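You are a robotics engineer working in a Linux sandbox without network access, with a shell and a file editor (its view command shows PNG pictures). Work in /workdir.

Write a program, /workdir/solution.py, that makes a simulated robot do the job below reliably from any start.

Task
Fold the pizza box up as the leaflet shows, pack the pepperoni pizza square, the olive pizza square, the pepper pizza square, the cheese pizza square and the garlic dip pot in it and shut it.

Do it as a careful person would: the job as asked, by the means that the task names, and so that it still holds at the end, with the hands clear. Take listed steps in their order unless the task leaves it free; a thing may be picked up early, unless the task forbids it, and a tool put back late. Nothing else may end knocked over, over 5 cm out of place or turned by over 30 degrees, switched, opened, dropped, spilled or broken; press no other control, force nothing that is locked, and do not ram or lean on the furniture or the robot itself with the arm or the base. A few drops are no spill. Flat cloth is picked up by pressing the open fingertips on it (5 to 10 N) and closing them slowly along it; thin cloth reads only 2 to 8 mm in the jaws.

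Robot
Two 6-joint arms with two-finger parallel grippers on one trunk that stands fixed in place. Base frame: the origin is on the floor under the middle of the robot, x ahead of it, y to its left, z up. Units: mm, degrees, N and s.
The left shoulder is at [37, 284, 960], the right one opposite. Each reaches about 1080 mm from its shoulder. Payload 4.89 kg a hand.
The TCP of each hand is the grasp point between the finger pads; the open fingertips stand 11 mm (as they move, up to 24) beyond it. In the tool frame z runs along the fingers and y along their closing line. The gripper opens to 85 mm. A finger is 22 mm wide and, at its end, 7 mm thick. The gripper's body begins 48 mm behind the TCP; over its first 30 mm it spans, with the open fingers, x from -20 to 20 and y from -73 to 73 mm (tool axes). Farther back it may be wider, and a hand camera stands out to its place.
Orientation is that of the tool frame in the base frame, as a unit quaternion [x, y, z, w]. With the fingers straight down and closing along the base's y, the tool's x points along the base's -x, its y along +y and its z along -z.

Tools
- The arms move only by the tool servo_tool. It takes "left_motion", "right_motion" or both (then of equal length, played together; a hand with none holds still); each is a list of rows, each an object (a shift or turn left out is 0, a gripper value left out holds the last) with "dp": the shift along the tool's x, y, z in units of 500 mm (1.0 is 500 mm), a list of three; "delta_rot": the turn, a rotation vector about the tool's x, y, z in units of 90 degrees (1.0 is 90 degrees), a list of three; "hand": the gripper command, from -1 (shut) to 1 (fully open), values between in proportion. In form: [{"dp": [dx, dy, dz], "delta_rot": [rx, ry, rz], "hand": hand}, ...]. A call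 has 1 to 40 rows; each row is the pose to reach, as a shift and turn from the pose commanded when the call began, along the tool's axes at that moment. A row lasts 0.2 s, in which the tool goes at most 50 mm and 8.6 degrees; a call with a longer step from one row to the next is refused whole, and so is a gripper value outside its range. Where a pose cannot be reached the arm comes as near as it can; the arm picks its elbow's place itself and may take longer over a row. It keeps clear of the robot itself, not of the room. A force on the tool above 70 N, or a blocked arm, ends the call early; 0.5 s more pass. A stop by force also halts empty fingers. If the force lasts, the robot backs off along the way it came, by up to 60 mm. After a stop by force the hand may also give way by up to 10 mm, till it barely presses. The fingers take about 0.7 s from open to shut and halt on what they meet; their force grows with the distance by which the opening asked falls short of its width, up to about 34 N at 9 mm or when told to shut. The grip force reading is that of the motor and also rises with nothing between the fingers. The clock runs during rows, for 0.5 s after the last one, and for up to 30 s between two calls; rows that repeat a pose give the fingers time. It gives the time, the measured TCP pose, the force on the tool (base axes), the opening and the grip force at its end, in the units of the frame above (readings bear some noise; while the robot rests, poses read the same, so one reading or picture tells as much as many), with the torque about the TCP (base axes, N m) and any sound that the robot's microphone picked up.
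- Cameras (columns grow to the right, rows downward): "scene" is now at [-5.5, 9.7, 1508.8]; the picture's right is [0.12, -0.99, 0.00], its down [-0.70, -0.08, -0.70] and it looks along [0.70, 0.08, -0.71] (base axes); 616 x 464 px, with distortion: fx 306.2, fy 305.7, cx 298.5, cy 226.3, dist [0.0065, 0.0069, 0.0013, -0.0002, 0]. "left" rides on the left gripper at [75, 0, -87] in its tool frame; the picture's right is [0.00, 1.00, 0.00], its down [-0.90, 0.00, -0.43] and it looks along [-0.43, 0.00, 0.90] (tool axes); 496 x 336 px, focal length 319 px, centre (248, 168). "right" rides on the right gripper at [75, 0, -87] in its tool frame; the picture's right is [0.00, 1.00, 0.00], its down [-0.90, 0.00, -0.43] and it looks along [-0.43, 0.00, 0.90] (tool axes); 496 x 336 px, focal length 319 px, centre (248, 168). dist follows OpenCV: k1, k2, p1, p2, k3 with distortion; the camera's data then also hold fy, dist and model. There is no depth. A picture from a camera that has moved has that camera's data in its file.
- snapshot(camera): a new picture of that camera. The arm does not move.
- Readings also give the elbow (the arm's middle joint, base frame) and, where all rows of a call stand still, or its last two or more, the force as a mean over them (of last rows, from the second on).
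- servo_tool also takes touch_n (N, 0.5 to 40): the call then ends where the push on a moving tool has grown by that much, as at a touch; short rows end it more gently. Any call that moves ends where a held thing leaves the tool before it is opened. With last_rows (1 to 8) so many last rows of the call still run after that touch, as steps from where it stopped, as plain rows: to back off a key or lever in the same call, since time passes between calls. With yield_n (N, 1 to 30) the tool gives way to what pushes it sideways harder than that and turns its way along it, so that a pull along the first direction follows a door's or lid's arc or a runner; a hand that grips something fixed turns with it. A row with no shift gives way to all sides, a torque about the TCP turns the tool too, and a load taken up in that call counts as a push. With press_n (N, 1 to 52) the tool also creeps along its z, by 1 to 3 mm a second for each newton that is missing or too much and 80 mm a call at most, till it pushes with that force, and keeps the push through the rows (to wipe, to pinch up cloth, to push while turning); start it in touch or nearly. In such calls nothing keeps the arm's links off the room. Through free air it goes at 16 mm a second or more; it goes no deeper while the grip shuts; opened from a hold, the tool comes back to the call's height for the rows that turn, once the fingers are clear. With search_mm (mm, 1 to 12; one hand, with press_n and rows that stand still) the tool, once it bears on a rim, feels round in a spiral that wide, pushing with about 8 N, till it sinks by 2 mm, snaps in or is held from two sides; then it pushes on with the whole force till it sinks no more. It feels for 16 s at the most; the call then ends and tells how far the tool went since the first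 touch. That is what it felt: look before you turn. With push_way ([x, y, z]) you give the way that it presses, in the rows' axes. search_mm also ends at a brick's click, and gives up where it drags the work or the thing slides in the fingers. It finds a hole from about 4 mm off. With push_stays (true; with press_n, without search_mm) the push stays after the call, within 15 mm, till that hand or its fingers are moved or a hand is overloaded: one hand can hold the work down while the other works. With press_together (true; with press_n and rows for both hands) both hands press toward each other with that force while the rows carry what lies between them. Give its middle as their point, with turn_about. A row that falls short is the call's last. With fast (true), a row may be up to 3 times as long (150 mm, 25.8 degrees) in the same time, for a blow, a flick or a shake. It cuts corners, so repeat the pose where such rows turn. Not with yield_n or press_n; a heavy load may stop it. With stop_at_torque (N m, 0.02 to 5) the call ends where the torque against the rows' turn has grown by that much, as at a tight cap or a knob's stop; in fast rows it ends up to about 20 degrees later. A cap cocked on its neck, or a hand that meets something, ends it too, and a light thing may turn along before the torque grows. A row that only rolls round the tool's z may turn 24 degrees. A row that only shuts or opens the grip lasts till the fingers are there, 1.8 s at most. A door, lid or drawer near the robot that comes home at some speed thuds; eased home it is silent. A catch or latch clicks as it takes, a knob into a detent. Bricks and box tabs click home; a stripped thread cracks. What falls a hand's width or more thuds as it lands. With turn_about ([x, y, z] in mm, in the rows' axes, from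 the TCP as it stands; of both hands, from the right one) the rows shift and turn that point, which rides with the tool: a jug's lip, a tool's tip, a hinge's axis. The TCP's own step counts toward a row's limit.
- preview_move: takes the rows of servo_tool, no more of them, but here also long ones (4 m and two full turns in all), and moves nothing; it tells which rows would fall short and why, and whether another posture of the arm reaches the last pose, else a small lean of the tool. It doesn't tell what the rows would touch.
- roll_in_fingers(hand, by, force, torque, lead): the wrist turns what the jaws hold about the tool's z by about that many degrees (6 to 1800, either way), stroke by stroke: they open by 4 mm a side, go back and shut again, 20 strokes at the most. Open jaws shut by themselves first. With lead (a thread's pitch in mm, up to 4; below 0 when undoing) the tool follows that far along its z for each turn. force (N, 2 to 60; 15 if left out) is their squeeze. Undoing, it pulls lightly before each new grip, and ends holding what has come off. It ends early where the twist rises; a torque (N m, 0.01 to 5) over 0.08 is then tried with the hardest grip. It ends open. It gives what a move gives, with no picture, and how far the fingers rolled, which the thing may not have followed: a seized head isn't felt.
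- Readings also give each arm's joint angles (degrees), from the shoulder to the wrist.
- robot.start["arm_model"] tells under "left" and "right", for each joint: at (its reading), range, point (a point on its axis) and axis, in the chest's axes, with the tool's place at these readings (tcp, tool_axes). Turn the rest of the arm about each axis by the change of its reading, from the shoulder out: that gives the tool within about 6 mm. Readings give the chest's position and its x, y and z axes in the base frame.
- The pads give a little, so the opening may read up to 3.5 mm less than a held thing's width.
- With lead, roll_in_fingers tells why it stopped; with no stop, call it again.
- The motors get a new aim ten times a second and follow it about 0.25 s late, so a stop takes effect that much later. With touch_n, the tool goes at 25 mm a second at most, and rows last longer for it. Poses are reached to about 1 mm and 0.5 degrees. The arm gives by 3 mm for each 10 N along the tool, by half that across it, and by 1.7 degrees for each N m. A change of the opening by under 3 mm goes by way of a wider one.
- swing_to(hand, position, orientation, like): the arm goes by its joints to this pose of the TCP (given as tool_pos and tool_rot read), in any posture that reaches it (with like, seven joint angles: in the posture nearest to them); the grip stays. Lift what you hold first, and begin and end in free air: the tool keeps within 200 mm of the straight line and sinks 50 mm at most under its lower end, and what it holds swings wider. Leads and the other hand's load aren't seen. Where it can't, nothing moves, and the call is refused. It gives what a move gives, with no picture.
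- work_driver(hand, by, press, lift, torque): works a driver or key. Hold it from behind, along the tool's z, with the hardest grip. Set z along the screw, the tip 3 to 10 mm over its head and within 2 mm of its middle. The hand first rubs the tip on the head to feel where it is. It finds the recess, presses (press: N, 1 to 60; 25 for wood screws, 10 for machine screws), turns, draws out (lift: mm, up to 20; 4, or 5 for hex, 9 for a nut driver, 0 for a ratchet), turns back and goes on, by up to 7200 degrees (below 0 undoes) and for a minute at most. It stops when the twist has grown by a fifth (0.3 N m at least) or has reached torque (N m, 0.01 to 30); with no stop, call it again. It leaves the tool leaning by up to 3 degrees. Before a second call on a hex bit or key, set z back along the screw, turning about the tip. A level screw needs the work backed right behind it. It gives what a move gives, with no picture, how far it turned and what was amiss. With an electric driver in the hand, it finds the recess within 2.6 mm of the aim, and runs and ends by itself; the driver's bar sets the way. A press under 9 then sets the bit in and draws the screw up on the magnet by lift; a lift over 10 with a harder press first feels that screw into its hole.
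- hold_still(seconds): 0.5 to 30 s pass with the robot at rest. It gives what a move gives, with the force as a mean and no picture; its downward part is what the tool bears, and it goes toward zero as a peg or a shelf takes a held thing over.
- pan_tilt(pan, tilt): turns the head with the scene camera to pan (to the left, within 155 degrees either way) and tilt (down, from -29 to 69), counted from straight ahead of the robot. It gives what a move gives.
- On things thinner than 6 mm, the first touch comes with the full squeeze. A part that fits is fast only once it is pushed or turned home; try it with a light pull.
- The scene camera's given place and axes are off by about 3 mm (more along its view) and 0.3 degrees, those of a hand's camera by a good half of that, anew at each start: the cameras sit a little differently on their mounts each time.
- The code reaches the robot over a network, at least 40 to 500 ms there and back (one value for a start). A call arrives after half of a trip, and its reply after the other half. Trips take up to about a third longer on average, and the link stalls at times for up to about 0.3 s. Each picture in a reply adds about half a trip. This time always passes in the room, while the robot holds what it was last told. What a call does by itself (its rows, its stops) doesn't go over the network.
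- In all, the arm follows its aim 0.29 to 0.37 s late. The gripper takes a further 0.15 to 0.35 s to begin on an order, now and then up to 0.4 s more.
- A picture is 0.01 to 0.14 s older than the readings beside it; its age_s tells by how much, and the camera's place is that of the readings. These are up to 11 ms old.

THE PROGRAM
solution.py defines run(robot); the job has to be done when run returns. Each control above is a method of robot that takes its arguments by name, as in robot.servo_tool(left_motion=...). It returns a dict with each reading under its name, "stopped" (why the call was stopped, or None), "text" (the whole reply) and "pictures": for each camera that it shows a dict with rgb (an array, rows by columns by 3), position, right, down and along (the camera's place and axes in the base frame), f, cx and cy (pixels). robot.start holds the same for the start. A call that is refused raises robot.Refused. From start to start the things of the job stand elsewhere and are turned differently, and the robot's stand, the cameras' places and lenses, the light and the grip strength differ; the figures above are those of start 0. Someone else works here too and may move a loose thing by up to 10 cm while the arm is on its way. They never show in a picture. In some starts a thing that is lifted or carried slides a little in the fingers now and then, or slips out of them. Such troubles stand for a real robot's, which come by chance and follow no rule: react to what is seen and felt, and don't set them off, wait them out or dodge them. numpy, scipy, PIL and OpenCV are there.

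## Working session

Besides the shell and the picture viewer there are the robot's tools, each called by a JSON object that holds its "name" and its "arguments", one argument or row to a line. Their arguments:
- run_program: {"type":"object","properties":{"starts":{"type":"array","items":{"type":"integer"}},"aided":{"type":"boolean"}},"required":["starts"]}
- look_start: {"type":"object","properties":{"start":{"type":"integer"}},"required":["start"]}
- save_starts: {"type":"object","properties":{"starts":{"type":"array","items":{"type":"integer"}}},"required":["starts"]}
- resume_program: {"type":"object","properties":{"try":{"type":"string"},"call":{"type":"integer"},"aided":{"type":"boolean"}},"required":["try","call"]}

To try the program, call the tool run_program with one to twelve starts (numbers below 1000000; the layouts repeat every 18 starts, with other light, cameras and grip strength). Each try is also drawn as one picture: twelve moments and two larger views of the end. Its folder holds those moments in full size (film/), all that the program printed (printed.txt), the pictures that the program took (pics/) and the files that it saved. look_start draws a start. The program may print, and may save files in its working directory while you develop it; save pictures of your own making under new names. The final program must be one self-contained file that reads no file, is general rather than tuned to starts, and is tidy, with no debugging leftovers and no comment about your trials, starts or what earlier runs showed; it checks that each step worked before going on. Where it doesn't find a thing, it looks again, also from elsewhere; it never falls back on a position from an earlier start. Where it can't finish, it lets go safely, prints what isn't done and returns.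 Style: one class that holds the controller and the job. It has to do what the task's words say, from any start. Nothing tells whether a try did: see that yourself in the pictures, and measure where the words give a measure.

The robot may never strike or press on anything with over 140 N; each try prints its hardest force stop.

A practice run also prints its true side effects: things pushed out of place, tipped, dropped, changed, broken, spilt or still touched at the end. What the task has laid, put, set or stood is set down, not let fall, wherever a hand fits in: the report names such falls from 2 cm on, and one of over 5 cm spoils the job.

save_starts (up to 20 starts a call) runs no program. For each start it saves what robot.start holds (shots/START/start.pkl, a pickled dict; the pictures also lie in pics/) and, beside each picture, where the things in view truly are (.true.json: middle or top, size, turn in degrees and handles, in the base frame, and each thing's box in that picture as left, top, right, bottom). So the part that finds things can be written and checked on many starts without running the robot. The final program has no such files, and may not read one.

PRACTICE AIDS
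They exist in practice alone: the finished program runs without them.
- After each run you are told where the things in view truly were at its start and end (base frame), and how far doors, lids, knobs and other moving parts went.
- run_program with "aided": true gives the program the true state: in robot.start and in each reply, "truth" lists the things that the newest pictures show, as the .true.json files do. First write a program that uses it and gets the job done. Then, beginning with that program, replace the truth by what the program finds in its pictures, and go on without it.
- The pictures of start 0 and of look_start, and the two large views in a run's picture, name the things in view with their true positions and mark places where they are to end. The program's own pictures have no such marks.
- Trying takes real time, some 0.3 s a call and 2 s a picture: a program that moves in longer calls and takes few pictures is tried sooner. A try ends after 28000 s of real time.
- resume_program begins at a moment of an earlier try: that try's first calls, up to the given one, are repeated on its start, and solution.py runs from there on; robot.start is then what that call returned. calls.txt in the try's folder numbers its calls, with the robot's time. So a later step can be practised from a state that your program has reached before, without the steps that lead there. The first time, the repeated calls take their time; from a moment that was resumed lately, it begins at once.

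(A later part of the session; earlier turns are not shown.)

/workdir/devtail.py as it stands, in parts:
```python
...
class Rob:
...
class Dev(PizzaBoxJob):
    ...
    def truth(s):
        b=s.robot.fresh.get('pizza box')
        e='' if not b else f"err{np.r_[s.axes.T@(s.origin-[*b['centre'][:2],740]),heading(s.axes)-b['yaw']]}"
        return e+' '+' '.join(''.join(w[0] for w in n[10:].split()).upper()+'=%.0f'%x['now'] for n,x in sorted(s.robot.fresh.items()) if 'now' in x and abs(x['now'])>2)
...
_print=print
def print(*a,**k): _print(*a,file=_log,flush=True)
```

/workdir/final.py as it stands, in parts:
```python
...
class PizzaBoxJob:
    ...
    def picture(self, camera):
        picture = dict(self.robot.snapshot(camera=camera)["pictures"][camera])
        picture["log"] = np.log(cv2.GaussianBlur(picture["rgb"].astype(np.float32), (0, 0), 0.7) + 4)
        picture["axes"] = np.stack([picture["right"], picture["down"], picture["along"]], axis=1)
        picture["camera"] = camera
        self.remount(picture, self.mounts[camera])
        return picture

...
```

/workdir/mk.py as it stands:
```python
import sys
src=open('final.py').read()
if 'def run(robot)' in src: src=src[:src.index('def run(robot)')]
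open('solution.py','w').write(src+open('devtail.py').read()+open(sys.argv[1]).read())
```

```bash
cd /workdir; for n in 36 52 53; do echo == $n; awk '/^STEP 7 /,/^STEP 8 /' runs/040_start$n/log.txt | cut -c1-200 | head -34; done
```

```text
== 36
STEP 7 lock the front wall call 104
#105 206s locate:518 r tip[  -0.5 -199.3  182.5] e[-0.4 -1.   0.2] F[-0.3 -0.3 -0.7] w85 g0 j-67 oF[-2.3 -0.8 31.6] 
   FIT sr  q=21.0 [693.7 198.5 740.4] 0.4 err[-0.3  0.5  0.4  0.4] LBE=88 LFE=90 LS=82 RBE=89 RFE=88 RS=83
#108 210s engage:750 r tip[   0.3 -183.3   28.2] e[ 0.3  0.8 -2. ] F[0.1 0.1 0.4] w50 g0 j-157 oF[-3.2 -2.1 31.6] 
#109 212s engage:753 r tip[   0.2 -184.5    2.4] e[ 0.2 -0.4  8.2] F[-0.5  0.   1.5] w50 g0 j-157 oF[-2.8 -1.1 31.2] TOUCH
#110 215s press:286 r tip[   1.2 -173.4    2.1] e[1.  6.6 0.2] F[ -0.3 -15.7   0.3] w54 g8 j-156 oF[-1.5  3.5 31.4] 
#111 220s scoop:774 r tip[   1.4 -144.6   45.8] e[ 0.1 -0.8  5.3] F[-3.6 -9.4 12.5] w53 g6 j-154 oF[-1.2  4.9 30.8] 
#112 222s scoop:777 r tip[   0.8 -189.1   36.2] e[-0.5  2.2  0.3] F[ 0.2 -0.2 -0.8] w50 g0 j-158 oF[-0.9  4.4 31. ] 
#113 223s roll_front:870 r tip[  -0.3 -217.1   32.8] e[-0.4  0.8  0.3] F[-0.3  0.5 -0.2] w0 g16 j-158 oF[-1.6  4.5 31.6] 
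#114 227s roll_front:871 r tip[  -0.5 -143.5   67. ] e[-0.6 -0.2 -1.1] F[-0.4 -2.8  0.6] w0 g16 j-154 oF[-1.8  3.6 30.6] 
#115 231s roll_front:874 r tip[ -0.6 -81.5  57.8] e[-0.8  1.7  1.6] F[-0.1  0.3  5.2] w42 g1 j-150 oF[-0.9  4.2 30.8] 
#116 234s roll_front:881 r tip[ -0.  -85.6  38.9] e[-0.2  1.3  5.8] F[ 0.6 -0.7 12.2] w37 g7 j-150 oF[-0.9  3.9 30.7] 
#117 236s roll_front:881 r tip[ -0.1 -85.6  34.5] e[-0.2  7.6 11.1] F[-0.1 17.1 16.7] w39 g12 j-150 oF[-0.5  3.2 30.9] 
#118 237s roll_front:884 r tip[ -0.2 -87.9  37.1] e[19.3  8.7 17.9] F[-1.9 -2.7  5.3] w34 g13 j-150 oF[-1.6  1.9 30.5] stopped in row 4 (right hand): the held thing left the tool; the commanded pose i
#119 239s roll_front:884 r tip[  2.6 -87.7  37.4] e[14.2  8.9 16.5] F[-2.8 -2.3  3.7] w37 g13 j-148 oF[-1.4  0.8 32.2] stopped in row 6 (right hand): the held thing left the tool; the commanded pose i
#120 241s roll_front:884 r tip[ -0.3 -90.6  45.4] e[-0.1  6.  16.4] F[-1.6 10.9 34.2] w29 g15 j-154 oF[-0.5  0.  29.4] 
#121 243s press:286 r tip[  0.2 -96.8  28.8] e[0.  0.2 0.6] F[ 0.3 -1.3 11.9] w11 g8 j-154 oF[-0.7  0.8 30.4] 
#122 246s press:286 r tip[ -0.2 -97.   17.9] e[-0.9 -0.2 -8.1] F[-0.6 -4.4 31.7] w10 g7 j-153 oF[ 0.5  0.5 28.9] 
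#123 248s press:286 r tip[ -0.5 -97.3  17. ] e[-2.5 -0.9  5.8] F[-1.8 -6.1 49. ] w10 g7 j-153 oF[-0.7  0.4 31.4] 
#124 251s roll_front:890 r tip[ -4.5 -96.   18.4] e[-4.3  0.   9.2] F[-1.5 -1.5 46.9] w55 g0 j-153 oF[-1.5  0.4 31. ] 
#125 252s rise:291 r tip[ -3.6 -97.5  88.6] e[ -3.9  -1.3 -12.9] F[-0.9 -0.7 -0.8] w55 g0 j-155 oF[-0.3  1.2 31.3] 
   FAILED the tabs did not click into their slots call 125
Could not lock the front wall: the tabs did not click into their slots.
#126 255s back_off:1198 r tip[-94.3 -99.4 154.2] e[ 0.4 -1.5 -0.3] F[-0.2 -0.1  0.3] w65 g0 j-150 oF[ 0.   0.4 29.9] 
#127 256s rise:291 r tip[-94.6 -98.6 173.8] e[-0.1  0.  -0.5] F[ 0.3 -0.1  0.7] w65 g0 j-150 oF[ 0.2  0.1 31.2] 
#128 262s park:1202 r tip[-208.5 -615.7  339.9] e[-0.5  1.4  1. ] F[-1.1 -0.4  0.2] w85 g0 j-18 oF[ 0.7  1.  31.6] 
#129 265s back_off:1198 l tip[-2.1 82.4 94.2] e[ -1.3  -1.4 -14.5] F[ 0.4 -0.1  0.4] w10 g0 j-98 oF[ 0.4 -0.   0.2] 
#130 267s rise:291 l tip[ -1.3  83.7 281.3] e[0.8 1.3 1.3] F[-0.1  0.  -0.5] w10 g0 j-98 oF[ 0.5 -0.  -0.4] 
#131 270s park:1202 l tip[-201.4  223.4  339.4] e[0.7 0.5 0.4] F[1.  0.1 0. ] w85 g0 j-18 oF[ 0.   0.4 -0.6] 
#132 274s locate:518 l tip[  0.8 316.4 200. ] e[ 0.9 -0.4 -0.4] F[ 0.1  0.2 -0.1] w85 g0 j-110 
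   FIT sl  q=8.3 [693.3 201.1 740.4] 0.5 err[-0.7  0.1  0.4  0.5] LBE=88 LS=82 RBE=89 RS=83
#135 278s hold:721 r tip[   0.2 -197.5  181.8] e[ 0.2  0.8 -0.4] F[ 0.8  1.  -0.9] w85 g0 j-67 
#136 280s hold:722 l tip[-2.2 45.1 60. ] e[-2.1  0.2 -0.1] F[0.  0.6 0.1] w0 g14 j-95 
#137 284s hold:724 l tip[ 0.3 44.7  6.1] e[ 0.4 -0.3 14. ] F[0.5 0.4 0.9] w0 g11 j-95 oF[ 0.2  0.3 -0.4] TOUCH
== 52
STEP 7 lock the front wall call 109
#110 220s locate:518 r tip[   1.2 -198.2  182.2] e[ 1.2  0.1 -0.2] F[ 0.9 -0.8 -0.7] w85 g0 j-66 oF[-2.2  0.6 30.2] 
   FIT sr  q=17.3 [743.8 226.9 740.3] -0.5 err[-1.2 -0.1  0.3  0.5] LBE=90 LFE=90 LS=82 RBE=88 RFE=88 RS=82
#113 225s engage:750 r tip[   1.1 -186.    30.7] e[ 1.2 -1.9  0.5] F[0.7 0.6 0.4] w50 g0 j-156 oF[-1.8 -0.5 30.9] 
#114 227s engage:753 r tip[  -1.4 -183.9    2.4] e[-1.3  0.2  8.2] F[-1.1 -0.2  2.2] w50 g0 j-156 oF[-1.1 -0.4 30.1] TOUCH
#115 230s press:286 r tip[   0.1 -173.5    2. ] e[1.3 5.7 0.6] F[  0.4 -14.7   0.5] w53 g8 j-155 oF[-3.7  3.5 31.7] 
#116 235s scoop:774 r tip[   0.4 -143.5   46.3] e[0.2 0.2 6. ] F[ 0.3 -8.3 10.5] w52 g6 j-153 oF[-2.8  4.6 32.2] 
#117 236s scoop:777 r tip[  -1.  -186.6   36.6] e[-1.   4.7  0.7] F[ 0.3 -0.4  0.2] w50 g0 j-156 oF[-2.1  4.2 32.3] 
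#118 238s roll_front:870 r tip[   1.  -218.4   33.5] e[ 0.9 -0.7  1. ] F[-1.  -0.4  0.5] w0 g19 j-157 oF[-0.4  4.3 31.7] 
#119 242s roll_front:871 r tip[  -0.2 -144.    67.1] e[-0.3 -0.8 -1. ] F[-0.7 -3.   0.5] w0 g19 j-152 oF[-0.6  2.6 32.3] 
#120 246s roll_front:874 r tip[ -0.5 -82.5  57.2] e[-0.6  0.8  1.1] F[ 1.4 -0.2  4. ] w42 g1 j-149 oF[-0.9  3.7 31. ] 
#121 248s roll_front:881 r tip[  0.2 -88.1  37.8] e[ 0.  -1.2  5. ] F[ 0.1 -5.2 10.2] w34 g5 j-149 oF[-0.9  4.2 30.1] 
#122 250s roll_front:881 r tip[  0.2 -92.7  27.6] e[-0.   0.8  4.2] F[-0.4  0.2  9. ] w39 g4 j-149 oF[-0.6  3.8 31.4] 
#123 254s roll_front:884 r tip[  3.4 -97.7  39.7] e[ 4.8 -0.5 10.8] F[12.4  0.2 22.3] w38 g2 j-154 oF[-0.8  2.6 31.6] 
#124 256s press:286 r tip[  2.9 -97.7  39.8] e[ 4.3 -0.5 10.9] F[11.6 -1.4 20. ] w38 g2 j-154 oF[-1.7  3.7 30.6] 
#125 259s press:286 r tip[  4.6 -97.8  37. ] e[ 3.2 -0.4  0.3] F[16.2 -2.  33.7] w40 g1 j-154 oF[-0.1  3.7 30.8] 
#126 260s press:286 r tip[  4.3 -96.3  38.2] e[1.4 1.1 7. ] F[-0.5 -1.   5.4] w40 g1 j-154 oF[-1.8  3.4 32.2] stopped in row 3 (right hand): the held thing left the tool; the commanded pose is now the
#127 262s press:286 r tip[  5.1 -97.4  34.4] e[5.5 0.  0.8] F[13.6 -0.3 40.7] w62 g3 j-153 oF[-0.2  3.1 31.8] 
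#128 273s roll_front:890 r tip[ -0.6 -95.6  26.3] e[-3.1  1.8 -2.3] F[ 5.5  5.  27.8] w71 g4 j-154 oF[-1.6  2.3 31.2] 
#129 276s rise:291 r tip[  0.9 -98.   93.4] e[ -5.2  -0.6 -16.8] F[ 0.2  0.1 -0.9] w55 g0 j-154 oF[-1.5  1.7 32.1] 
   FAILED the tabs did not click into their slots call 129
Could not lock the front wall: the tabs did not click into their slots.
#130 278s back_off:1198 r tip[-87.8 -98.9 158.6] e[ 2.8 -0.9 -0.3] F[-0.3 -0.4 -0.3] w66 g0 j-151 oF[-2.2  2.7 32.3] 
#131 279s rise:291 r tip[-87.6 -98.5 180. ] e[ 1.6 -0.   1.3] F[ 0.1 -0.7 -0.3] w66 g0 j-151 oF[-2.5  2.3 31.3] 
#132 285s park:1202 r tip[-250.6 -648.9  337.3] e[-2.1 -0.  -1.8] F[-0.6 -0.3 -0.3] w85 g0 j-18 oF[-2.6  1.6 31.9] 
#133 287s back_off:1198 l tip[-3.3 83.  94.5] e[ -1.7  -1.5 -14.5] F[-0.6 -0.5  0.3] w8 g0 j-101 oF[0.4 0.4 0.5] 
#134 289s rise:291 l tip[ -1.6  85.2 279.4] e[ 1.7  2.1 -0.6] F[-0.5  0.4 -0.2] w8 g0 j-101 oF[-0.6 -0.2  0.2] 
#135 292s park:1202 l tip[-254.5  190.5  338.3] e[ 0.8 -0.5 -0.9] F[-1.4 -0.2  1.3] w85 g0 j-18 oF[ 0.2 -0.2  0.3] 
#136 296s locate:518 l tip[ -0.3 316.1 200.2] e[-0.3 -0.8 -0.3] F[-0.5 -0.5  0.1] w85 g0 j-112 
   FIT sl  q=11.3 [743.5 228.8 740.3] -0.7 err[-0.5 -1.2  0.3  0.3] LBE=90 LS=82 RBE=88 RS=82
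#139 299s hold:721 r tip[   1.3 -197.6  181.3] e[ 1.3  0.8 -1. ] F[0.2 0.2 0.5] w85 g0 j-65 
#140 302s hold:722 l tip[ 0.3 44.3 60.3] e[ 0.4 -0.7  0.3] F[ 0.5 -0.3 -0.7] w0 g19 j-97 
#141 306s hold:724 l tip[ 0.2 45.   6.3] e[ 0.3 -0.  14.3] F[0.1 0.5 0.7] w0 g14 j-97 oF[-1.3 -0.2 -0.6] TOUCH
#142 308s press:286 l tip[ 0.4 45.2  5.5] e[ 1.4 -0.1 -0.6] F[-3.  -1.2 32.6] w0 g14 j-97 oF[ 0.2 -0.3  1. ] 
== 53
STEP 7 lock the front wall call 104
#105 204s locate:518 r tip[  -1.5 -198.8  182.9] e[-1.6 -0.5  0.6] F[ 0.2 -0.6  0.6] w85 g0 j-65 oF[-3.9 -2.2 30.6] 
   FIT sr  q=21.8 [741.5 236.7 740.4] -0.2 err[-0.5 -0.3  0.4 -0.2] LBE=91 LFE=88 LS=83 RBE=89 RFE=88 RS=82
#108 208s engage:750 r tip[   1.2 -183.4   31.1] e[1.3 0.6 0.9] F[-1.  -0.3  0.1] w50 g0 j-156 oF[-3.2 -3.3 30.9] 
#109 211s engage:753 r tip[  -0.5 -183.7    2.4] e[-0.4  0.4  8.2] F[0.8 0.3 0.8] w50 g0 j-156 oF[-3.5 -2.7 30.3] TOUCH
#110 214s press:286 r tip[   0.1 -172.7    1.8] e[ 0.7  6.4 -0.1] F[  0.9 -14.5   3.4] w53 g8 j-154 oF[-2.4  4.1 30.2] 
#111 218s scoop:774 r tip[  -0.1 -140.9   45.5] e[0.  1.8 6.4] F[-1.5 -6.3 10.3] w52 g5 j-153 oF[-2.4  5.3 29.6] 
#112 220s scoop:777 r tip[   0.2 -185.8   36. ] e[0.3 4.6 1.1] F[-0.3 -1.   0. ] w50 g0 j-156 oF[-3.3  4.7 31.4] 
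#113 221s roll_front:870 r tip[  -1.5 -217.9   32.7] e[-1.4 -0.2  0.2] F[-0.1 -0.7 -0.2] w0 g28 j-157 oF[-5.1  5.3 32.4] 
#114 225s roll_front:871 r tip[  -0.7 -144.1   67.4] e[-0.6 -1.  -0.7] F[-0.9 -2.5  0.2] w0 g28 j-152 oF[-1.4  4.2 30.4] 
#115 229s roll_front:874 r tip[ -0.2 -83.1  57.9] e[-0.4  0.2  2.3] F[ 0.4 -0.2  4.2] w38 g1 j-148 oF[-2.   5.3 28.9] 
#116 232s roll_front:881 r tip[ -0.1 -84.8  38.6] e[-0.3  1.9  6.2] F[-0.4  0.9  9.4] w30 g4 j-149 oF[-1.7  4.8 29.4] 
#117 234s roll_front:881 r tip[  0.  -87.5  37. ] e[-0.2  5.5 14.9] F[-2.2  7.  25. ] w24 g29 j-149 oF[ 0.1  1.7 30.8] 
#118 238s roll_front:884 r tip[ -2.1 -94.7  35.3] e[-2.3  2.1  7.1] F[-3.5  1.4 13.9] w11 g11 j-154 oF[-1.7  3.  30.8] 
#119 240s press:286 r tip[ -1.4 -95.3  22.7] e[-1.6  1.6 -5.5] F[-0.2  1.3 11.3] w9 g9 j-154 oF[-1.8  2.4 30.7] 
#120 243s press:286 r tip[ -1.7 -95.2  17.3] e[-0.9  0.3 -2.8] F[-0.9  0.5 35.6] w10 g8 j-153 oF[ 0.4  3.2 29.5]  heard: click, click
#121 246s roll_front:890 r tip[ -5.9 -94.9  17.6] e[-3.1  0.3  5.3] F[-1.6  0.7 32.7] w55 g0 j-153 oF[ 0.3  3.1 29.4] 
#122 247s rise:291 r tip[ -4.2 -97.9  93.2] e[ -1.8  -2.5 -11.9] F[-0.2 -0.   0.7] w55 g0 j-154 oF[-2.5  2.6 31. ] 
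   AFTER 7 err[-1.5 -3.3  0.4 -0.2] FW=89 IW=93 LBE=91 LFE=90 LS=89 RBE=89 RFE=90 RS=89 WT=86
STEP 8 fold the back wall up call 123
```

```bash
cd /workdir; cat pic.py; ls runs/040_start52 | head -50 | tr '\n' ' '; ls runs/040_start52/film; for d in runs/039_* runs/040_*; do echo == $d; awk '/^STEP 7 /,/^STEP 8 /' $d/log.txt | grep -E "roll_front:(87[3-9]|88[0-9]|86[0-9])|press:28.* r " | sed -E 's/oF\[[^]]*\]?//; s/^#[0-9]+ [0-9]+s //' | cut -c1-120 | sed -n 2,8p; done
```

```text
# pic.py files... -> v/a.png (2 columns), optional gamma
import sys,pickle,numpy as np,cv2
from PIL import Image
ims=[]
for f in sys.argv[1:]:
    p=pickle.load(open(f,'rb'))['pic']; im=(255*(p['rgb']/255.)**.7).astype(np.uint8)
    ims.append(cv2.resize(im,(694,470),interpolation=cv2.INTER_CUBIC))
ims+=[ims[0]*0]*(len(ims)%2)
Image.fromarray(np.vstack([np.hstack(ims[i:i+2]) for i in range(0,len(ims),2)])).save('v/a.png')
calls.txt film film.png log.txt p001_scene.pkl p006_scene.pkl p007_left.pkl p008_right.pkl p010_scene.pkl p011_left.pkl p012_right.pkl p013_scene.pkl p019_scene.pkl p020_left.pkl p032_scene.pkl p036_scene.pkl p037_left.pkl p045_scene.pkl p046_left.pkl p052_scene.pkl p053_left.pkl p065_scene.pkl p072_scene.pkl p073_left.pkl p080_scene.pkl p087_scene.pkl p094_scene.pkl p095_right.pkl p102_scene.pkl p109_scene.pkl p111_scene.pkl p112_right.pkl p137_scene.pkl p138_left.pkl p144_scene.pkl p145_right.pkl p167_scene.pkl p168_left.pkl p174_scene.pkl p175_right.pkl p185_scene.pkl pics printed.txt s0.pkl s1.pkl s2.pkl s3.pkl s4.pkl s5.pkl s6.pkl 00_0s.png
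01_24s.png
02_47s.png
03_80s.png
04_108s.png
05_132s.png
06_175s.png
07_204s.png
08_262s.png
09_348s.png
10_382s.png
11_411s.png
== runs/039_start18
roll_front:865 r tip[ -0.1 -85.1  42. ] e[-0.2  1.6  9.5] F[-1.8  0.6 13.7] w31 g4 j-149  
roll_front:865 r tip[  0.1 -89.3  40.2] e[-0.1  4.1 18.3] F[-4.7  0.4 32.2] w22 g32 j-150  
roll_front:868 r tip[ -2.5 -94.   40.8] e[-2.7  2.9 12.5] F[-4.1  3.7 21.4] w12 g27 j-154  
press:281 r tip[ -2.  -95.2  38. ] e[-2.2  1.8  9.7] F[-3.5 -0.6 16.8] w10 g13 j-154  
press:281 r tip[ -1.  -95.4  19.7] e[ -1.   -0.4 -14.5] F[-1.9 -0.4 32.6] w10 g13 j-154  
press:281 r tip[ -1.3 -95.3  16.3] e[-2.8  0.1  3.6] F[-0.5 -1.7 47.8] w10 g14 j-153   heard: click, click
roll_front:874 r tip[ -5.8 -94.9  16.7] e[-4.3  0.   8. ] F[-1.7  1.5 44.8] w55 g0 j-152  
== runs/039_start22
roll_front:865 r tip[ -0.4 -84.7  41.3] e[-0.4  1.9  8.8] F[ 0.3  1.1 13.5] w31 g4 j-97  
roll_front:865 r tip[ -0.3 -89.2  36.6] e[-0.3  3.9 14.7] F[ 2.   0.2 26. ] w22 g12 j-97  
roll_front:868 r tip[ -2.7 -94.5  34.3] e[-2.7  2.5  6.4] F[ 0.1  1.9 11.4] w10 g10 j-77  
press:281 r tip[ -2.9 -95.1  19.7] e[-2.9  2.  -8.2] F[-0.1  0.5 17.3] w9 g7 j-77  
press:281 r tip[ -3.7 -94.9  15.4] e[-1.7  0.4 -0.3] F[ 0.8 -8.5 34.9] w10 g8 j-77   heard: click, click
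roll_front:874 r tip[ -7.7 -93.2  17.3] e[-2.6  0.2  6.3] F[ 3.4 -5.2 31.6] w56 g0 j-78  
== runs/039_start23
roll_front:865 r tip[  3.  -83.7  47.3] e[ 3.   2.8 14.7] F[ 0.7 -2.5 25.6] w32 g7 j-97  
roll_front:865 r tip[  2.9 -89.8  39. ] e[ 2.9  3.3 17.2] F[-1.1 -7.3 32.2] w20 g13 j-97  
roll_front:868 r tip[  1.1 -94.6  36.2] e[1.1 2.6 8.2] F[ 0.9 -4.1 15.1] w11 g12 j-76  
press:281 r tip[  0.8 -95.   23. ] e[ 0.8  2.3 -5. ] F[ 0.7 -4.9 10.2] w10 g9 j-76  
press:281 r tip[ -0.  -95.1  15.5] e[-1.  -0.7 -5. ] F[  1.  -10.8  34.4] w9 g10 j-76   heard: click, click
roll_front:874 r tip[ -4.2 -92.5  17.3] e[-2.7  0.5  6.3] F[ 0.9 -5.1 29.3] w55 g0 j-78  
== runs/039_start27
roll_front:865 r tip[  0.1 -84.5  36.9] e[0.  2.2 4.5] F[-1.2  0.7  2.5] w30 g2 j-146  stopped in row 6 (right hand): th
roll_front:865 r tip[ -0.2 -85.8  35.7] e[-0.3  0.9  3.3] F[0.3 2.1 7.2] w30 g2 j-146  
roll_front:865 r tip[ -0.1 -87.9  33.1] e[-0.1  5.1 11. ] F[-1.4 11.2 19.4] w24 g28 j-147  
roll_front:868 r tip[ -1.  -95.7  33.6] e[-1.   1.4  5.6] F[-2.7  2.2 11.9] w10 g14 j-151  
press:281 r tip[ -0.7 -95.7  29.5] e[-0.9  1.3  1.3] F[-0.6  2.7 17. ] w9 g13 j-152  
press:281 r tip[ -0.5 -96.1  19. ] e[-1.   0.1 -7. ] F[-1.3  0.7 31.5] w10 g14 j-151  
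press:281 r tip[ -1.  -95.8  16.4] e[-2.9  0.4  4. ] F[-0.1 -0.  47.5] w10 g15 j-150   heard: click, click
== runs/039_start32
roll_front:865 r tip[ -0.2 -85.3  40.8] e[-0.2  1.5  8.3] F[-3.5 -0.2 13. ] w31 g5 j-156  
roll_front:865 r tip[ -0.1 -90.5  38. ] e[-0.2  2.8 16.2] F[-7.3  0.6 29.8] w19 g18 j-157  
roll_front:868 r tip[ -0.5 -95.1  36.1] e[-0.8  1.8  7.9] F[-2.8  1.7 14.5] w9 g12 j-161  
press:281 r tip[ -0.2 -95.3  27.2] e[-0.5  1.7 -1.1] F[-0.   1.7 13.3] w9 g13 j-161  
press:281 r tip[ -0.4 -95.2  18. ] e[-0.9  0.3 -6.2] F[-0.6  1.2 32.7] w10 g14 j-160   heard: click, click
roll_front:874 r tip[ -4.9 -95.4  17.8] e[-3.1  0.1  4.3] F[-3.3  0.9 29.2] w55 g0 j-159  
== runs/039_start33
roll_front:865 r tip[ -0.3 -84.   46.9] e[-0.4  2.8 14.4] F[-4.6 -3.8 28.3] w31 g9 j-142  
roll_front:865 r tip[  0.  -89.   31.5] e[-0.3  4.4  9.5] F[ 0.1  4.2 15.6] w22 g24 j-143  
roll_front:868 r tip[ -1.5 -95.1  31.6] e[-1.5  2.   3.6] F[-1.2 -0.9  8.5] w10 g11 j-147  
press:281 r tip[ -0.5 -95.5  20.2] e[-0.6  1.6 -7.8] F[ 1.4 -3.1 17.7] w10 g10 j-147  
press:281 r tip[ -1.1 -95.7  16.7] e[-1.2 -0.6  0.3] F[-1.8 -6.2 35.2] w10 g10 j-146   heard: click, click
roll_front:874 r tip[ -5.  -93.9  17.9] e[-3.1  0.7  6. ] F[ 0.3  1.  31.9] w55 g0 j-146  
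== runs/039_start34
roll_front:865 r tip[  0.7 -84.9  39.4] e[0.8 1.8 6.7] F[-0.1  0.1  3.6] w33 g1 j-148  stopped in row 6 (right hand): th
roll_front:865 r tip[  0.5 -85.5  35.9] e[0.4 1.2 3.5] F[-0.4  0.7  7.2] w30 g1 j-148  
roll_front:865 r tip[  0.4 -88.2  33.5] e[ 0.3  5.1 11.5] F[-0.   9.2 19.7] w23 g30 j-148  
roll_front:868 r tip[ -1.5 -95.3  33.8] e[-1.6  1.7  5.8] F[-3.9  0.9 12.4] w10 g17 j-153  
press:281 r tip[ -1.3 -95.7  33.4] e[-1.6  1.4  5.1] F[-5.3 -0.4 19. ] w9 g15 j-154  
press:281 r tip[ -0.2 -95.7  21.1] e[-1.6 -0.1 -8.2] F[-2.7 -0.6 30.7] w9 g16 j-154  
press:281 r tip[ -0.7 -95.8  17.6] e[-3.1 -0.1  3.1] F[-3.  -1.9 48.3] w10 g17 j-153   heard: click, click
== runs/039_start35
roll_front:865 r tip[  1.7 -84.9  41.5] e[1.5 1.7 7.5] F[-0.1 -0.6  3.1] w44 g1 j-149  stopped in row 6 (right hand): th
roll_front:865 r tip[  0.4 -85.1  33.9] e[0.3 1.6 1.5] F[1.  3.6 5.5] w30 g3 j-149  
roll_front:865 r tip[  0.3 -89.5  31.7] e[0.1 3.9 9.8] F[-1.1  6.4 18.9] w21 g32 j-149  
roll_front:868 r tip[ -0.2 -95.4  30.9] e[-0.3  1.5  2.9] F[2.4 2.5 7.7] w10 g12 j-154  
press:281 r tip[ -0.2 -95.5  25.1] e[-0.4  1.4 -3.1] F[-1.3  2.1 15.3] w9 g12 j-154  
press:281 r tip[ -0.7 -95.6  17.4] e[-1.8  0.3 -4.4] F[-1.8 -0.8 32.5] w9 g12 j-154   heard: click, click
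roll_front:874 r tip[ -4.9 -94.8  17.6] e[-3.   0.7  4.8] F[-1.5  0.9 32.9] w55 g0 j-153  
== runs/040_start36
roll_front:874 r tip[ -0.6 -81.5  57.8] e[-0.8  1.7  1.6] F[-0.1  0.3  5.2] w42 g1 j-150  
roll_front:881 r tip[ -0.  -85.6  38.9] e[-0.2  1.3  5.8] F[ 0.6 -0.7 12.2] w37 g7 j-150  
roll_front:881 r tip[ -0.1 -85.6  34.5] e[-0.2  7.6 11.1] F[-0.1 17.1 16.7] w39 g12 j-150  
roll_front:884 r tip[ -0.2 -87.9  37.1] e[19.3  8.7 17.9] F[-1.9 -2.7  5.3] w34 g13 j-150  stopped in row 4 (right hand)
roll_front:884 r tip[  2.6 -87.7  37.4] e[14.2  8.9 16.5] F[-2.8 -2.3  3.7] w37 g13 j-148  stopped in row 6 (right hand)
roll_front:884 r tip[ -0.3 -90.6  45.4] e[-0.1  6.  16.4] F[-1.6 10.9 34.2] w29 g15 j-154  
press:286 r tip[  0.2 -96.8  28.8] e[0.  0.2 0.6] F[ 0.3 -1.3 11.9] w11 g8 j-154  
== runs/040_start40
roll_front:874 r tip[  0.5 -82.1  58.1] e[0.5 1.  2.1] F[-0.7 -0.1  3.5] w41 g1 j-97  
roll_front:881 r tip[  0.4 -84.7  38.8] e[0.3 1.8 6.1] F[-1.   1.  12.3] w33 g4 j-97  
roll_front:881 r tip[  0.6 -88.7  37. ] e[ 0.5  4.2 15.1] F[ 0.7  1.3 28.5] w20 g10 j-97  
roll_front:884 r tip[ -1.4 -94.5  32.5] e[-1.4  2.3  4.5] F[-1.9  3.6 10.9] w10 g8 j-77  
press:286 r tip[ -0.8 -94.7  20.4] e[-0.9  2.1 -7.6] F[-0.7  1.7 14.4] w10 g6 j-77  
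press:286 r tip[ -1.6 -94.5  15.9] e[-1.7  0.6 -1.1] F[  1.4 -10.3  35.6] w10 g8 j-77   heard: click, click
== runs/040_start41
roll_front:874 r tip[  1.3 -85.1  53.8] e[ 1.4 -1.9 -1.7] F[-0.3  0.9  4.7] w37 g1 j-98  
roll_front:881 r tip[  1.6 -85.1  34.8] e[1.7 1.3 2.3] F[-0.3  6.7  8.5] w31 g4 j-98  
roll_front:881 r tip[  1.6 -87.8  32.4] e[ 1.6  5.2 10.4] F[ 0.6 12.2 20.5] w22 g37 j-98  
roll_front:884 r tip[  0.9 -95.5  30.2] e[0.8 1.4 2.2] F[ 1.4  3.9 10. ] w9 g13 j-77  
press:286 r tip[  0.6 -95.7  22.9] e[ 0.5  1.4 -5.2] F[-0.3  2.6 13.2] w9 g13 j-77  
press:286 r tip[ -0.3 -95.9  16.7] e[-1.6  0.3 -3.1] F[ 2.2 -4.3 33.9] w9 g14 j-77   heard: click, click
== runs/040_start48
roll_front:874 r tip[  0.6 -81.2  57.9] e[0.6 2.1 2. ] F[1.9 1.2 5.2] w40 g1 j-97  
roll_front:881 r tip[  0.5 -85.8  38.1] e[0.6 1.1 5.5] F[ 0.6 -2.8 13.3] w32 g6 j-97  
roll_front:881 r tip[  0.4 -90.7  34.2] e[ 0.5  2.6 12.4] F[ 1.2 -1.7 23.7] w19 g11 j-97  
roll_front:884 r tip[ -0.7 -95.4  31.1] e[-0.7  1.6  3.1] F[ 0.7 -2.3  6.8] w10 g11 j-78  
press:286 r tip[ -1.1 -95.8  20.2] e[-1.2  1.3 -7.8] F[-0.6 -4.2 13.4] w9 g10 j-77  
press:286 r tip[ -2.  -95.2  15.9] e[-1.7  0.1 -1.2] F[  2.3 -11.1  33.5] w10 g11 j-77   heard: click, click
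== runs/040_start49
roll_front:874 r tip[  0.9 -80.9  57.5] e[0.8 2.5 1.6] F[-1.6  1.   4.8] w40 g1 j-156  
roll_front:881 r tip[  1.  -84.5  48.2] e[ 0.9  2.1 15.6] F[-5.1  0.7 31.8] w32 g17 j-156  
roll_front:881 r tip[  1.1 -87.7  48.1] e[ 1.   4.9 25.9] F[-10.4   2.6  50. ] w26 g30 j-157  
roll_front:884 r tip[ -0.1 -96.3  34.4] e[-0.1  0.7  6.4] F[-3.7 -1.3 13.3] w10 g13 j-160  
press:286 r tip[  0.2 -96.6  32.3] e[-0.   0.4  4. ] F[-2.1  0.2 17.8] w9 g13 j-160  
press:286 r tip[  0.4 -96.9  19.1] e[-1.5 -0.2 -9.3] F[-2.9 -2.2 33.1] w10 g13 j-160  
press:286 r tip[ -0.3 -96.7  15.9] e[-3.5 -0.1  4.1] F[-1.6 -3.1 48.2] w10 g13 j-159   heard: click, click
== runs/040_start50
roll_front:874 r tip[  2.2 -82.7  60.2] e[2.1 0.5 4.4] F[0.7 0.7 4.6] w39 g0 j-155  
roll_front:881 r tip[  1.8 -85.8  36.7] e[1.8 0.9 4.3] F[0.7 1.5 5.4] w30 g2 j-156  
roll_front:881 r tip[  2.  -88.9  34.3] e[ 1.8  4.1 12.3] F[-3.6 10.2 18.9] w23 g29 j-156  
roll_front:884 r tip[  0.5 -95.5  35.2] e[0.3 1.5 7. ] F[-1.9  0.8  9.6] w10 g11 j-160  
press:286 r tip[  1.6 -96.3  21.6] e[ 1.3  0.8 -6.7] F[ 1.9  0.7 10.9] w9 g10 j-160  
press:286 r tip[  1.1 -96.3  16.9] e[-0.5  0.1 -2.3] F[-0.6 -2.9 36.7] w10 g10 j-159   heard: click, click
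== runs/040_start52
roll_front:874 r tip[ -0.5 -82.5  57.2] e[-0.6  0.8  1.1] F[ 1.4 -0.2  4. ] w42 g1 j-149  
roll_front:881 r tip[  0.2 -88.1  37.8] e[ 0.  -1.2  5. ] F[ 0.1 -5.2 10.2] w34 g5 j-149  
roll_front:881 r tip[  0.2 -92.7  27.6] e[-0.   0.8  4.2] F[-0.4  0.2  9. ] w39 g4 j-149  
roll_front:884 r tip[  3.4 -97.7  39.7] e[ 4.8 -0.5 10.8] F[12.4  0.2 22.3] w38 g2 j-154  
press:286 r tip[  2.9 -97.7  39.8] e[ 4.3 -0.5 10.9] F[11.6 -1.4 20. ] w38 g2 j-154  
press:286 r tip[  4.6 -97.8  37. ] e[ 3.2 -0.4  0.3] F[16.2 -2.  33.7] w40 g1 j-154  
press:286 r tip[  4.3 -96.3  38.2] e[1.4 1.1 7. ] F[-0.5 -1.   5.4] w40 g1 j-154  stopped in row 3 (right hand): the hel
== runs/040_start53
roll_front:874 r tip[ -0.2 -83.1  57.9] e[-0.4  0.2  2.3] F[ 0.4 -0.2  4.2] w38 g1 j-148  
roll_front:881 r tip[ -0.1 -84.8  38.6] e[-0.3  1.9  6.2] F[-0.4  0.9  9.4] w30 g4 j-149  
roll_front:881 r tip[  0.  -87.5  37. ] e[-0.2  5.5 14.9] F[-2.2  7.  25. ] w24 g29 j-149  
roll_front:884 r tip[ -2.1 -94.7  35.3] e[-2.3  2.1  7.1] F[-3.5  1.4 13.9] w11 g11 j-154  
press:286 r tip[ -1.4 -95.3  22.7] e[-1.6  1.6 -5.5] F[-0.2  1.3 11.3] w9 g9 j-154  
press:286 r tip[ -1.7 -95.2  17.3] e[-0.9  0.3 -2.8] F[-0.9  0.5 35.6] w10 g8 j-153   heard: click, click
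```

```bash
cd /workdir; sed -n 118,126p runs/040_start52/calls.txt | cut -c1-150; cat r2.py; cat > r3.py <<'E'

def run(robot):
    j=Dev(Rob(robot))
    for c in ('scene','left','right'): j.picture(c); print(j.truth())
    _print(j.now['text'][:1500])
E
python3 mk.py r3.py
```

```text
118 237.8 s servo_tool
119 241.7 s servo_tool
120 245.8 s servo_tool
121 248.5 s servo_tool
122 250.3 s servo_tool
123 253.8 s servo_tool
124 256.2 s servo_tool
125 258.7 s servo_tool
126 259.9 s servo_tool
import json,glob,pickle,numpy as np
from final import *
class R: pass
R.start=pickle.load(open('shots/0/start.pkl','rb'))
j=PizzaBoxJob(R)
def low(t):
    pts=[(x,y,-z) for x,z in((100,102),(65,102),(100,139)) for y in(-22,22)]+[(x,y,-89) for x in(-19,19) for y in(-60,60)]
    return (np.array(pts)@t.T)[:,2].min()
for k in range(18):
    t=json.load(open(glob.glob(f'shots/{k}/pics/*scene*.true.json')[0]))
    t=t['things'] if isinstance(t,dict) else t
    b=[x for x in t if x['name']=='pizza box'][0]
    j.origin=np.array([*b['centre'][:2],740.4]); j.axes=rot(UP,b['yaw'])
    sp=j.span('right',j.at((-18,-55,110),lean(33,-90)))
    out=[]
    for along in (33,25,18):
        for a in range(0,50,3):
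            tool=lean(along,-90,-a)
            if j.span('right',j.at((-18,-15,110),tool))<REACH: break
        out.append((along,a,round(low(tool))))
    print(k,round(sp),out if sp>790 else '')
```

{"name": "resume_program", "arguments": {
  "try": "040_start52",
  "call": 122,
  "aided": true
}}

```text
start 52: the program ran to its end; ended at 251 s after 3 calls; force stops 0; side effects: pizza box is still touched; pizza box front is still touched; pizza box roll is still touched; pizza box inner is still touched; picture: runs/041_start52/film.png
truly, at the start (base frame, mm): pizza box middle [824.0, 221.0, 741.0], turned 23.0 degrees; pepperoni pizza square middle [748.0, -84.0, 754.0], turned -80.0 degrees; pizza box inside top [823.0, 223.0, 743.0], turned 23.0 degrees; olive pizza square middle [758.0, -171.0, 754.0], turned -85.0 degrees; pepper pizza square middle [847.0, -72.0, 754.0], turned -87.0 degrees; cheese pizza square middle [857.0, -159.0, 754.0], turned -81.0 degrees; garlic dip pot middle [949.0, -104.0, 754.0], turned -83.0 degrees; pizza box left back ear middle [664.0, 289.0, 741.0], turned to 0.0 degrees (shut 90.0, open 0.0); pizza box left side middle [713.0, 174.0, 741.0], turned to 0.0 degrees (shut 90.0, open 0.0); pizza box left lid wing middle [623.0, 407.0, 741.0], turned to 0.0 degrees (shut 90.0, open 0.0); pizza box back wall middle [774.0, 337.0, 741.0], turned to -0.0 degrees (shut 90.0, open 0.0); pizza box left front ear middle [763.0, 56.0, 741.0], turned to -0.0 degrees (shut 90.0, open 0.0); pizza box lid middle [727.0, 447.0, 741.0], turned to -0.0 degrees (shut 90.0, open 0.0); pizza box front wall middle [873.0, 105.0, 741.0], turned to -0.0 degrees (shut 90.0, open 0.0); pizza box right back ear middle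 [885.0, 384.0, 741.0], turned to 0.0 degrees (shut 90.0, open 0.0); pizza box wall top middle [884.0, 80.0, 741.0], turned to -0.0 degrees (shut 90.0, open 0.0)
truly, at the end (base frame, mm): pizza box middle [745.0, 229.0, 741.0], turned 0.0 degrees; pepperoni pizza square middle [748.0, -84.0, 754.0], turned -80.0 degrees; pizza box inside top [745.0, 231.0, 743.0], turned 0.0 degrees; olive pizza square middle [758.0, -171.0, 754.0], turned -85.0 degrees; pepper pizza square middle [847.0, -72.0, 754.0], turned -87.0 degrees; cheese pizza square middle [857.0, -159.0, 754.0], turned -81.0 degrees; garlic dip pot middle [949.0, -104.0, 754.0], turned -83.0 degrees; pizza box wall top middle [745.0, 124.0, 793.0], turned to 11.5 degrees (shut 90.0, open 0.0); pizza box inner wall middle [745.0, 148.0, 798.0], turned to 79.9 degrees (shut 90.0, open 0.0); pizza box front wall middle [745.0, 126.0, 766.0], turned to 84.9 degrees (shut 90.0, open 0.0); pizza box back wall middle [746.0, 355.0, 741.0], turned to 0.2 degrees (shut 90.0, open 0.0); pizza box left back ear middle [673.0, 328.0, 769.0], turned to 89.6 degrees (shut 90.0, open 0.0); pizza box right back ear middle [820.0, 328.0, 769.0], turned to 88.3 degrees (shut 90.0, open 0.0); pizza box left side middle [645.0, 230.0, 765.0], turned to 81.6 degrees (shut 90.0, open 0.0); pizza box right side middle [846.0, 229.0, 765.0], turned to 81.5 degrees (shut 90.0, open 0.0); pizza box lid middle [747.0, 476.0, 742.0], turned to -0.2 degrees (shut 90.0, open 0.0)
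truly, parts that move: pizza box left back ear turns from 90 (shut) to 0 (open) degrees: 0 at the start, -22.7 to 165 on the way, 89.6 at the end; pizza box left side turns from 90 (shut) to 0 (open) degrees: 0 at the start, 0 to 144.4 on the way, 81.6 at the end; pizza box left lid wing turns from 90 (shut) to 0 (open) degrees: 0 at the start, 0 to 0 on the way, 0 at the end; pizza box back wall turns from 90 (shut) to 0 (open) degrees: -0 at the start, -0 to 0.2 on the way, 0.2 at the end; pizza box left front ear turns from 90 (shut) to 0 (open) degrees: -0 at the start, -22.7 to 165.2 on the way, 90.4 at the end; pizza box lid turns from 90 (shut) to 0 (open) degrees: -0 at the start, -0.2 to -0 on the way, -0.2 at the end; pizza box front wall turns from 90 (shut) to 0 (open) degrees: -0 at the start, -0.1 to 92.1 on the way, 84.9 at the end; pizza box right back ear turns from 90 (shut) to 0 (open) degrees: 0 at the start, -23.3 to 162 on the way, 88.3 at the end
time: 250.3
left_tool_pos: [743.7, 283.4, 768.3]
left_tool_rot: [0.701, 0.693, -0.116, 0.124]
left_contact_force: [-0.8, 2.9, 31.4]
left_still pressing with: 31
left_wrist_torque: [0.15, 0.0, 0.03]
left_width: 0.0
left_gripper_force: 14.0
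left_joint angles: [-6.6, 42.9, 0.0, 91.0, 132.0, 70.6, -97.7]
left_elbow: [347.8, 448.3, 1272.1]
right_tool_pos: [743.1, 134.2, 790.2]
right_tool_rot: [1.0, -0.003, 0.003, 0.001]
right_contact_force: [0.1, -0.3, 8.5]
right_wrist_torque: [0.02, 0.01, 0.03]
right_width: 38.8
right_gripper_force: 4.4
right_joint angles: [30.4, 66.5, 0.0, 38.1, 104.8, 90.3, -149.2]
right_elbow: [393.1, -216.7, 1132.9]
right joints allow a turn about the tool's z of: [320.0, -20.0]
chest position: [-0.8, -0.1, 960.0]
chest axes: [[1.0, 0.0, 0.001], [0.0, 1.0, 0.0003], [-0.001, -0.0003, 1.0]]
head pan, tilt: [7.0, 39.2]
```

```bash
cd /workdir; cat runs/041_start52/log.txt; python3 pic.py runs/041_start52/p00*.pkl
```

```text
err[-745. -229.    0.    0.] FW=85 IW=80 LBE=90 LFE=90 LS=82 RBE=88 RFE=89 WT=12
err[-745. -229.    0.    0.] FW=85 IW=80 LBE=90 LFE=90 LS=82 RBE=88 RFE=89 RS=82 WT=12
err[-745. -229.    0.    0.] FW=85 IW=80 LBE=90 LFE=90 LS=82 RBE=88 RFE=89 RS=82 WT=12
```

View /workdir/v/a.png

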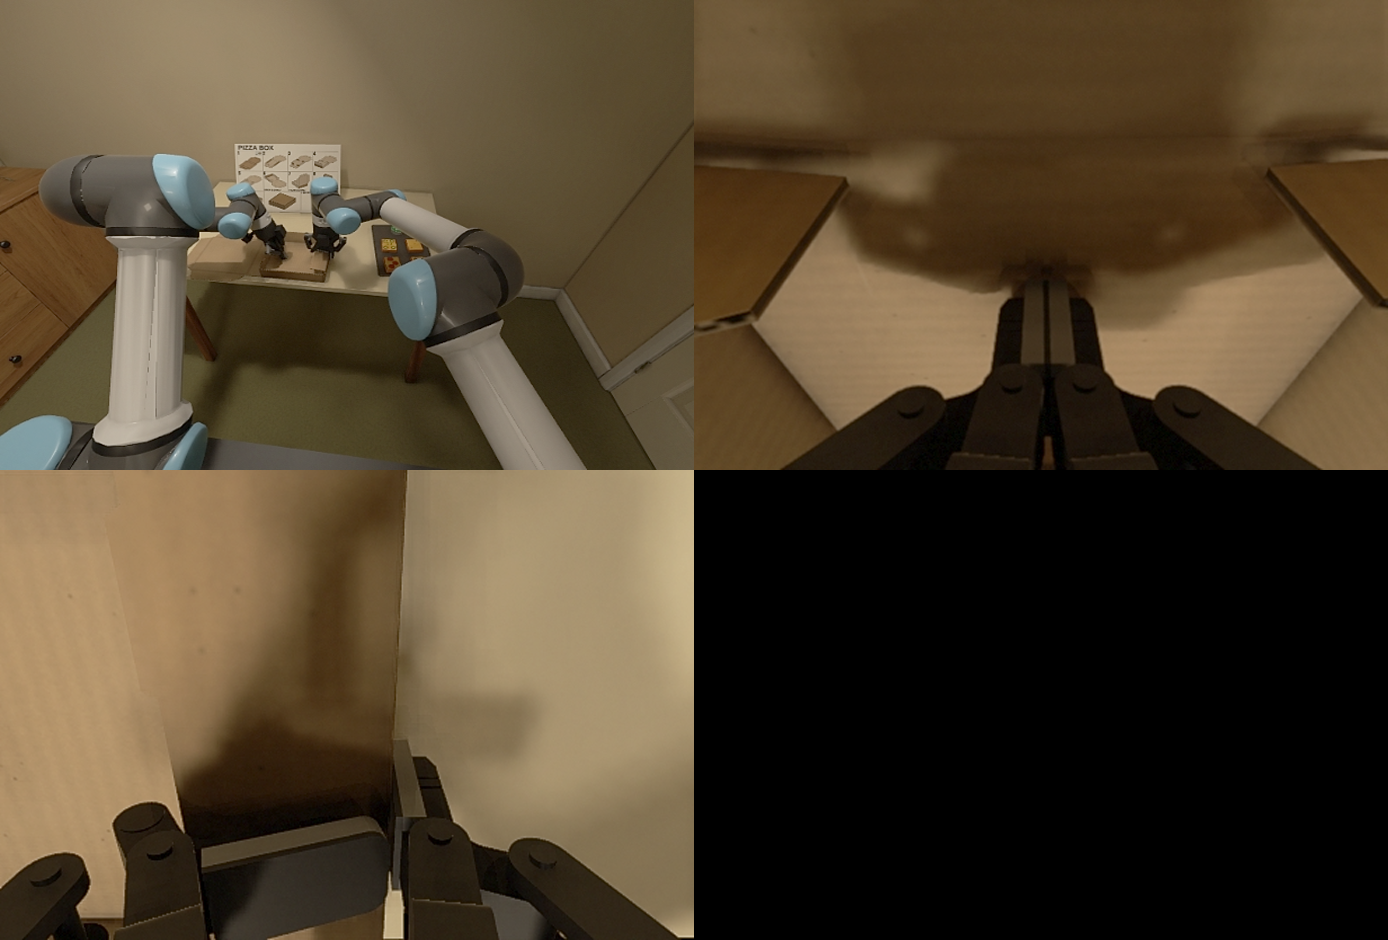

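```bash
cd /workdir; awk '/^STEP 7 /,/^STEP 8 /' runs/040_start36/log.txt | cut -c1-200 | sed -n 35,60p; ls runs/040_start36/p1[3-7]*; python3 pic.py runs/040_start36/p133_scene.pkl runs/040_start36/p134_left.pkl runs/040_start36/p141_right.pkl runs/040_start36/p150_right.pkl
```

```text
#138 286s press:286 l tip[ 0.3 45.   5.7] e[ 1.2 -0.1 -0.1] F[-2.  -1.7 29.2] w0 g11 j-95 oF[-0.1  0.3  0.6] 
#139 287s locate:518 r tip[  -0.7 -198.2  183. ] e[-0.7  0.   0.8] F[ 0.6 -0.  -0.5] w85 g0 j-67 oF[-2.  -1.2 28.8] 
   FIT sr  q=0.5 [695.6 201.5 740.4] 0.8 err[1.7 0.5 0.4 0.8] IW=71 LBE=88 LFE=87 LS=82 RBE=89 RFE=87 RS=83 WT=39
#142 289s locate:518 r tip[  -0.5 -199.1  182.6] e[-0.5 -0.8  0.4] F[ 0.6 -0.4  0.6] w85 g0 j-67 oF[-2.7 -1.9 29.9] 
   FIT sr  q=0.4 [694.  201.1 740.4] 0.5 err[0.1 0.1 0.4 0.5] IW=71 LBE=88 LFE=87 LS=82 RBE=89 RFE=87 RS=83 WT=39
#145 291s locate:518 r tip[  -0.2 -225.   236.9] e[-0.2 -0.9  0.4] F[0.1 0.1 0.1] w85 g0 j-69 oF[-2.9 -1.3 29.7] 
   FIT sr  q=0.5 [696.2 201.6 740.4] 0.9 err[2.2 0.6 0.4 0.9] FW=51 IW=71 LBE=88 LFE=87 LS=82 RBE=89 RFE=87 RS=83
#148 293s locate:518 r tip[   0.3 -249.8  291.6] e[0.3 0.  0.9] F[ 0.4 -0.  -0.1] w85 g0 j-71 oF[-3.2 -1.4 31.4] 
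   FIT sr  q=0.5 [694.4 201.2 740.4] 0.5 err[0.4 0.2 0.4 0.5] FW=51 IW=71 LBE=88 LFE=87 LS=82 RBE=89 RFE=87 RS=83
   FAILED the box is not seen well enough call 150
Could not lock the front wall: the box is not seen well enough.
#151 297s park:1202 r tip[-210.1 -619.1  338.3] e[-1.6  0.2 -0.6] F[-0.3  0.5  0.1] w85 g0 j-18 oF[-3.7 -1.5 31.4] 
#152 299s back_off:1198 l tip[-0.8 82.9 94.5] e[ -0.4  -0.  -14.2] F[0.2 0.2 0.3] w10 g0 j-98 oF[0.  1.  0.2] 
#153 301s rise:291 l tip[ -0.5  82.2 281.3] e[ 0.3 -0.7  1.3] F[-0.5 -0.6  0.4] w10 g0 j-98 oF[ 0.2 -0.2  0.4] 
#154 304s park:1202 l tip[-200.2  221.   339. ] e[1.3 0.4 0. ] F[-0.8  1.1  0.2] w85 g0 j-18 oF[ 0.   0.2 -0.2] 
#155 308s locate:518 l tip[  2.3 316.5 199.8] e[ 2.4 -0.4 -0.6] F[-0.1 -0.1 -0.4] w85 g0 j-111 
   FIT sl  q=8.1 [693.2 203.1 740.4] 0.5 err[0.2 0.1 0.4 0.5] LBE=88 LS=82 RBE=89 RS=83
#158 312s hold:721 r tip[  -0.2 -199.   182. ] e[-0.2 -0.6 -0.2] F[0.7 0.1 0.2] w85 g0 j-67 
#159 315s hold:722 l tip[-1.7 44.5 60.1] e[-1.7 -0.5  0.1] F[ 0.5 -0.1 -0.3] w0 g17 j-95 
#160 318s hold:724 l tip[-0.5 45.   5.9] e[-0.5 -0.  13.9] F[ 0.6 -0.2  1.4] w0 g11 j-95 oF[0.4 0.1 0.7] TOUCH
#161 321s press:286 l tip[-0.4 45.   5.6] e[ 1.4 -0.4 -0. ] F[-4.9 -4.2 29.7] w0 g11 j-95 oF[-0.2 -0.4  0.5] 
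#162 322s locate:518 r tip[  -0.6 -199.7  182.5] e[-0.6 -1.3  0.3] F[-0.2  0.6  0.9] w85 g0 j-67 oF[-4.7 -3.7 30.7] 
   FIT sr  q=0.4 [695.7 203.7 740.4] 0.7 err[2.7 0.7 0.4 0.7] IW=71 LBE=88 LFE=87 LS=82 RBE=89 RFE=87 RS=83 WT=39
#165 323s locate:518 r tip[  -0.4 -198.6  181.9] e[-0.5 -0.3 -0.3] F[0.6 0.4 0.1] w85 g0 j-67 oF[-6.4 -3.8 30.7] 
   FIT sr  q=0.5 [693.7 203.8 740.4] 0.4 err[0.7 0.8 0.4 0.4] FW=51 IW=71 LBE=88 LFE=87 LS=82 RBE=89 RFE=87 RS=83 WT=39
#168 325s locate:518 r tip[  -0.7 -224.9  237.5] e[-0.7 -0.8  1. ] F[-1.  -0.8 -0.3] w85 g0 j-69 oF[-5.3 -3.7 29.4] 
runs/040_start36/p133_scene.pkl
runs/040_start36/p134_left.pkl
runs/040_start36/p140_scene.pkl
runs/040_start36/p141_right.pkl
runs/040_start36/p143_scene.pkl
runs/040_start36/p144_right.pkl
runs/040_start36/p146_scene.pkl
runs/040_start36/p147_right.pkl
runs/040_start36/p149_scene.pkl
runs/040_start36/p150_right.pkl
runs/040_start36/p156_scene.pkl
runs/040_start36/p157_left.pkl
runs/040_start36/p163_scene.pkl
runs/040_start36/p164_right.pkl
runs/040_start36/p166_scene.pkl
runs/040_start36/p167_right.pkl
runs/040_start36/p169_scene.pkl
runs/040_start36/p170_right.pkl
runs/040_start36/p172_scene.pkl
runs/040_start36/p173_right.pkl
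runs/040_start36/p178_scene.pkl
```

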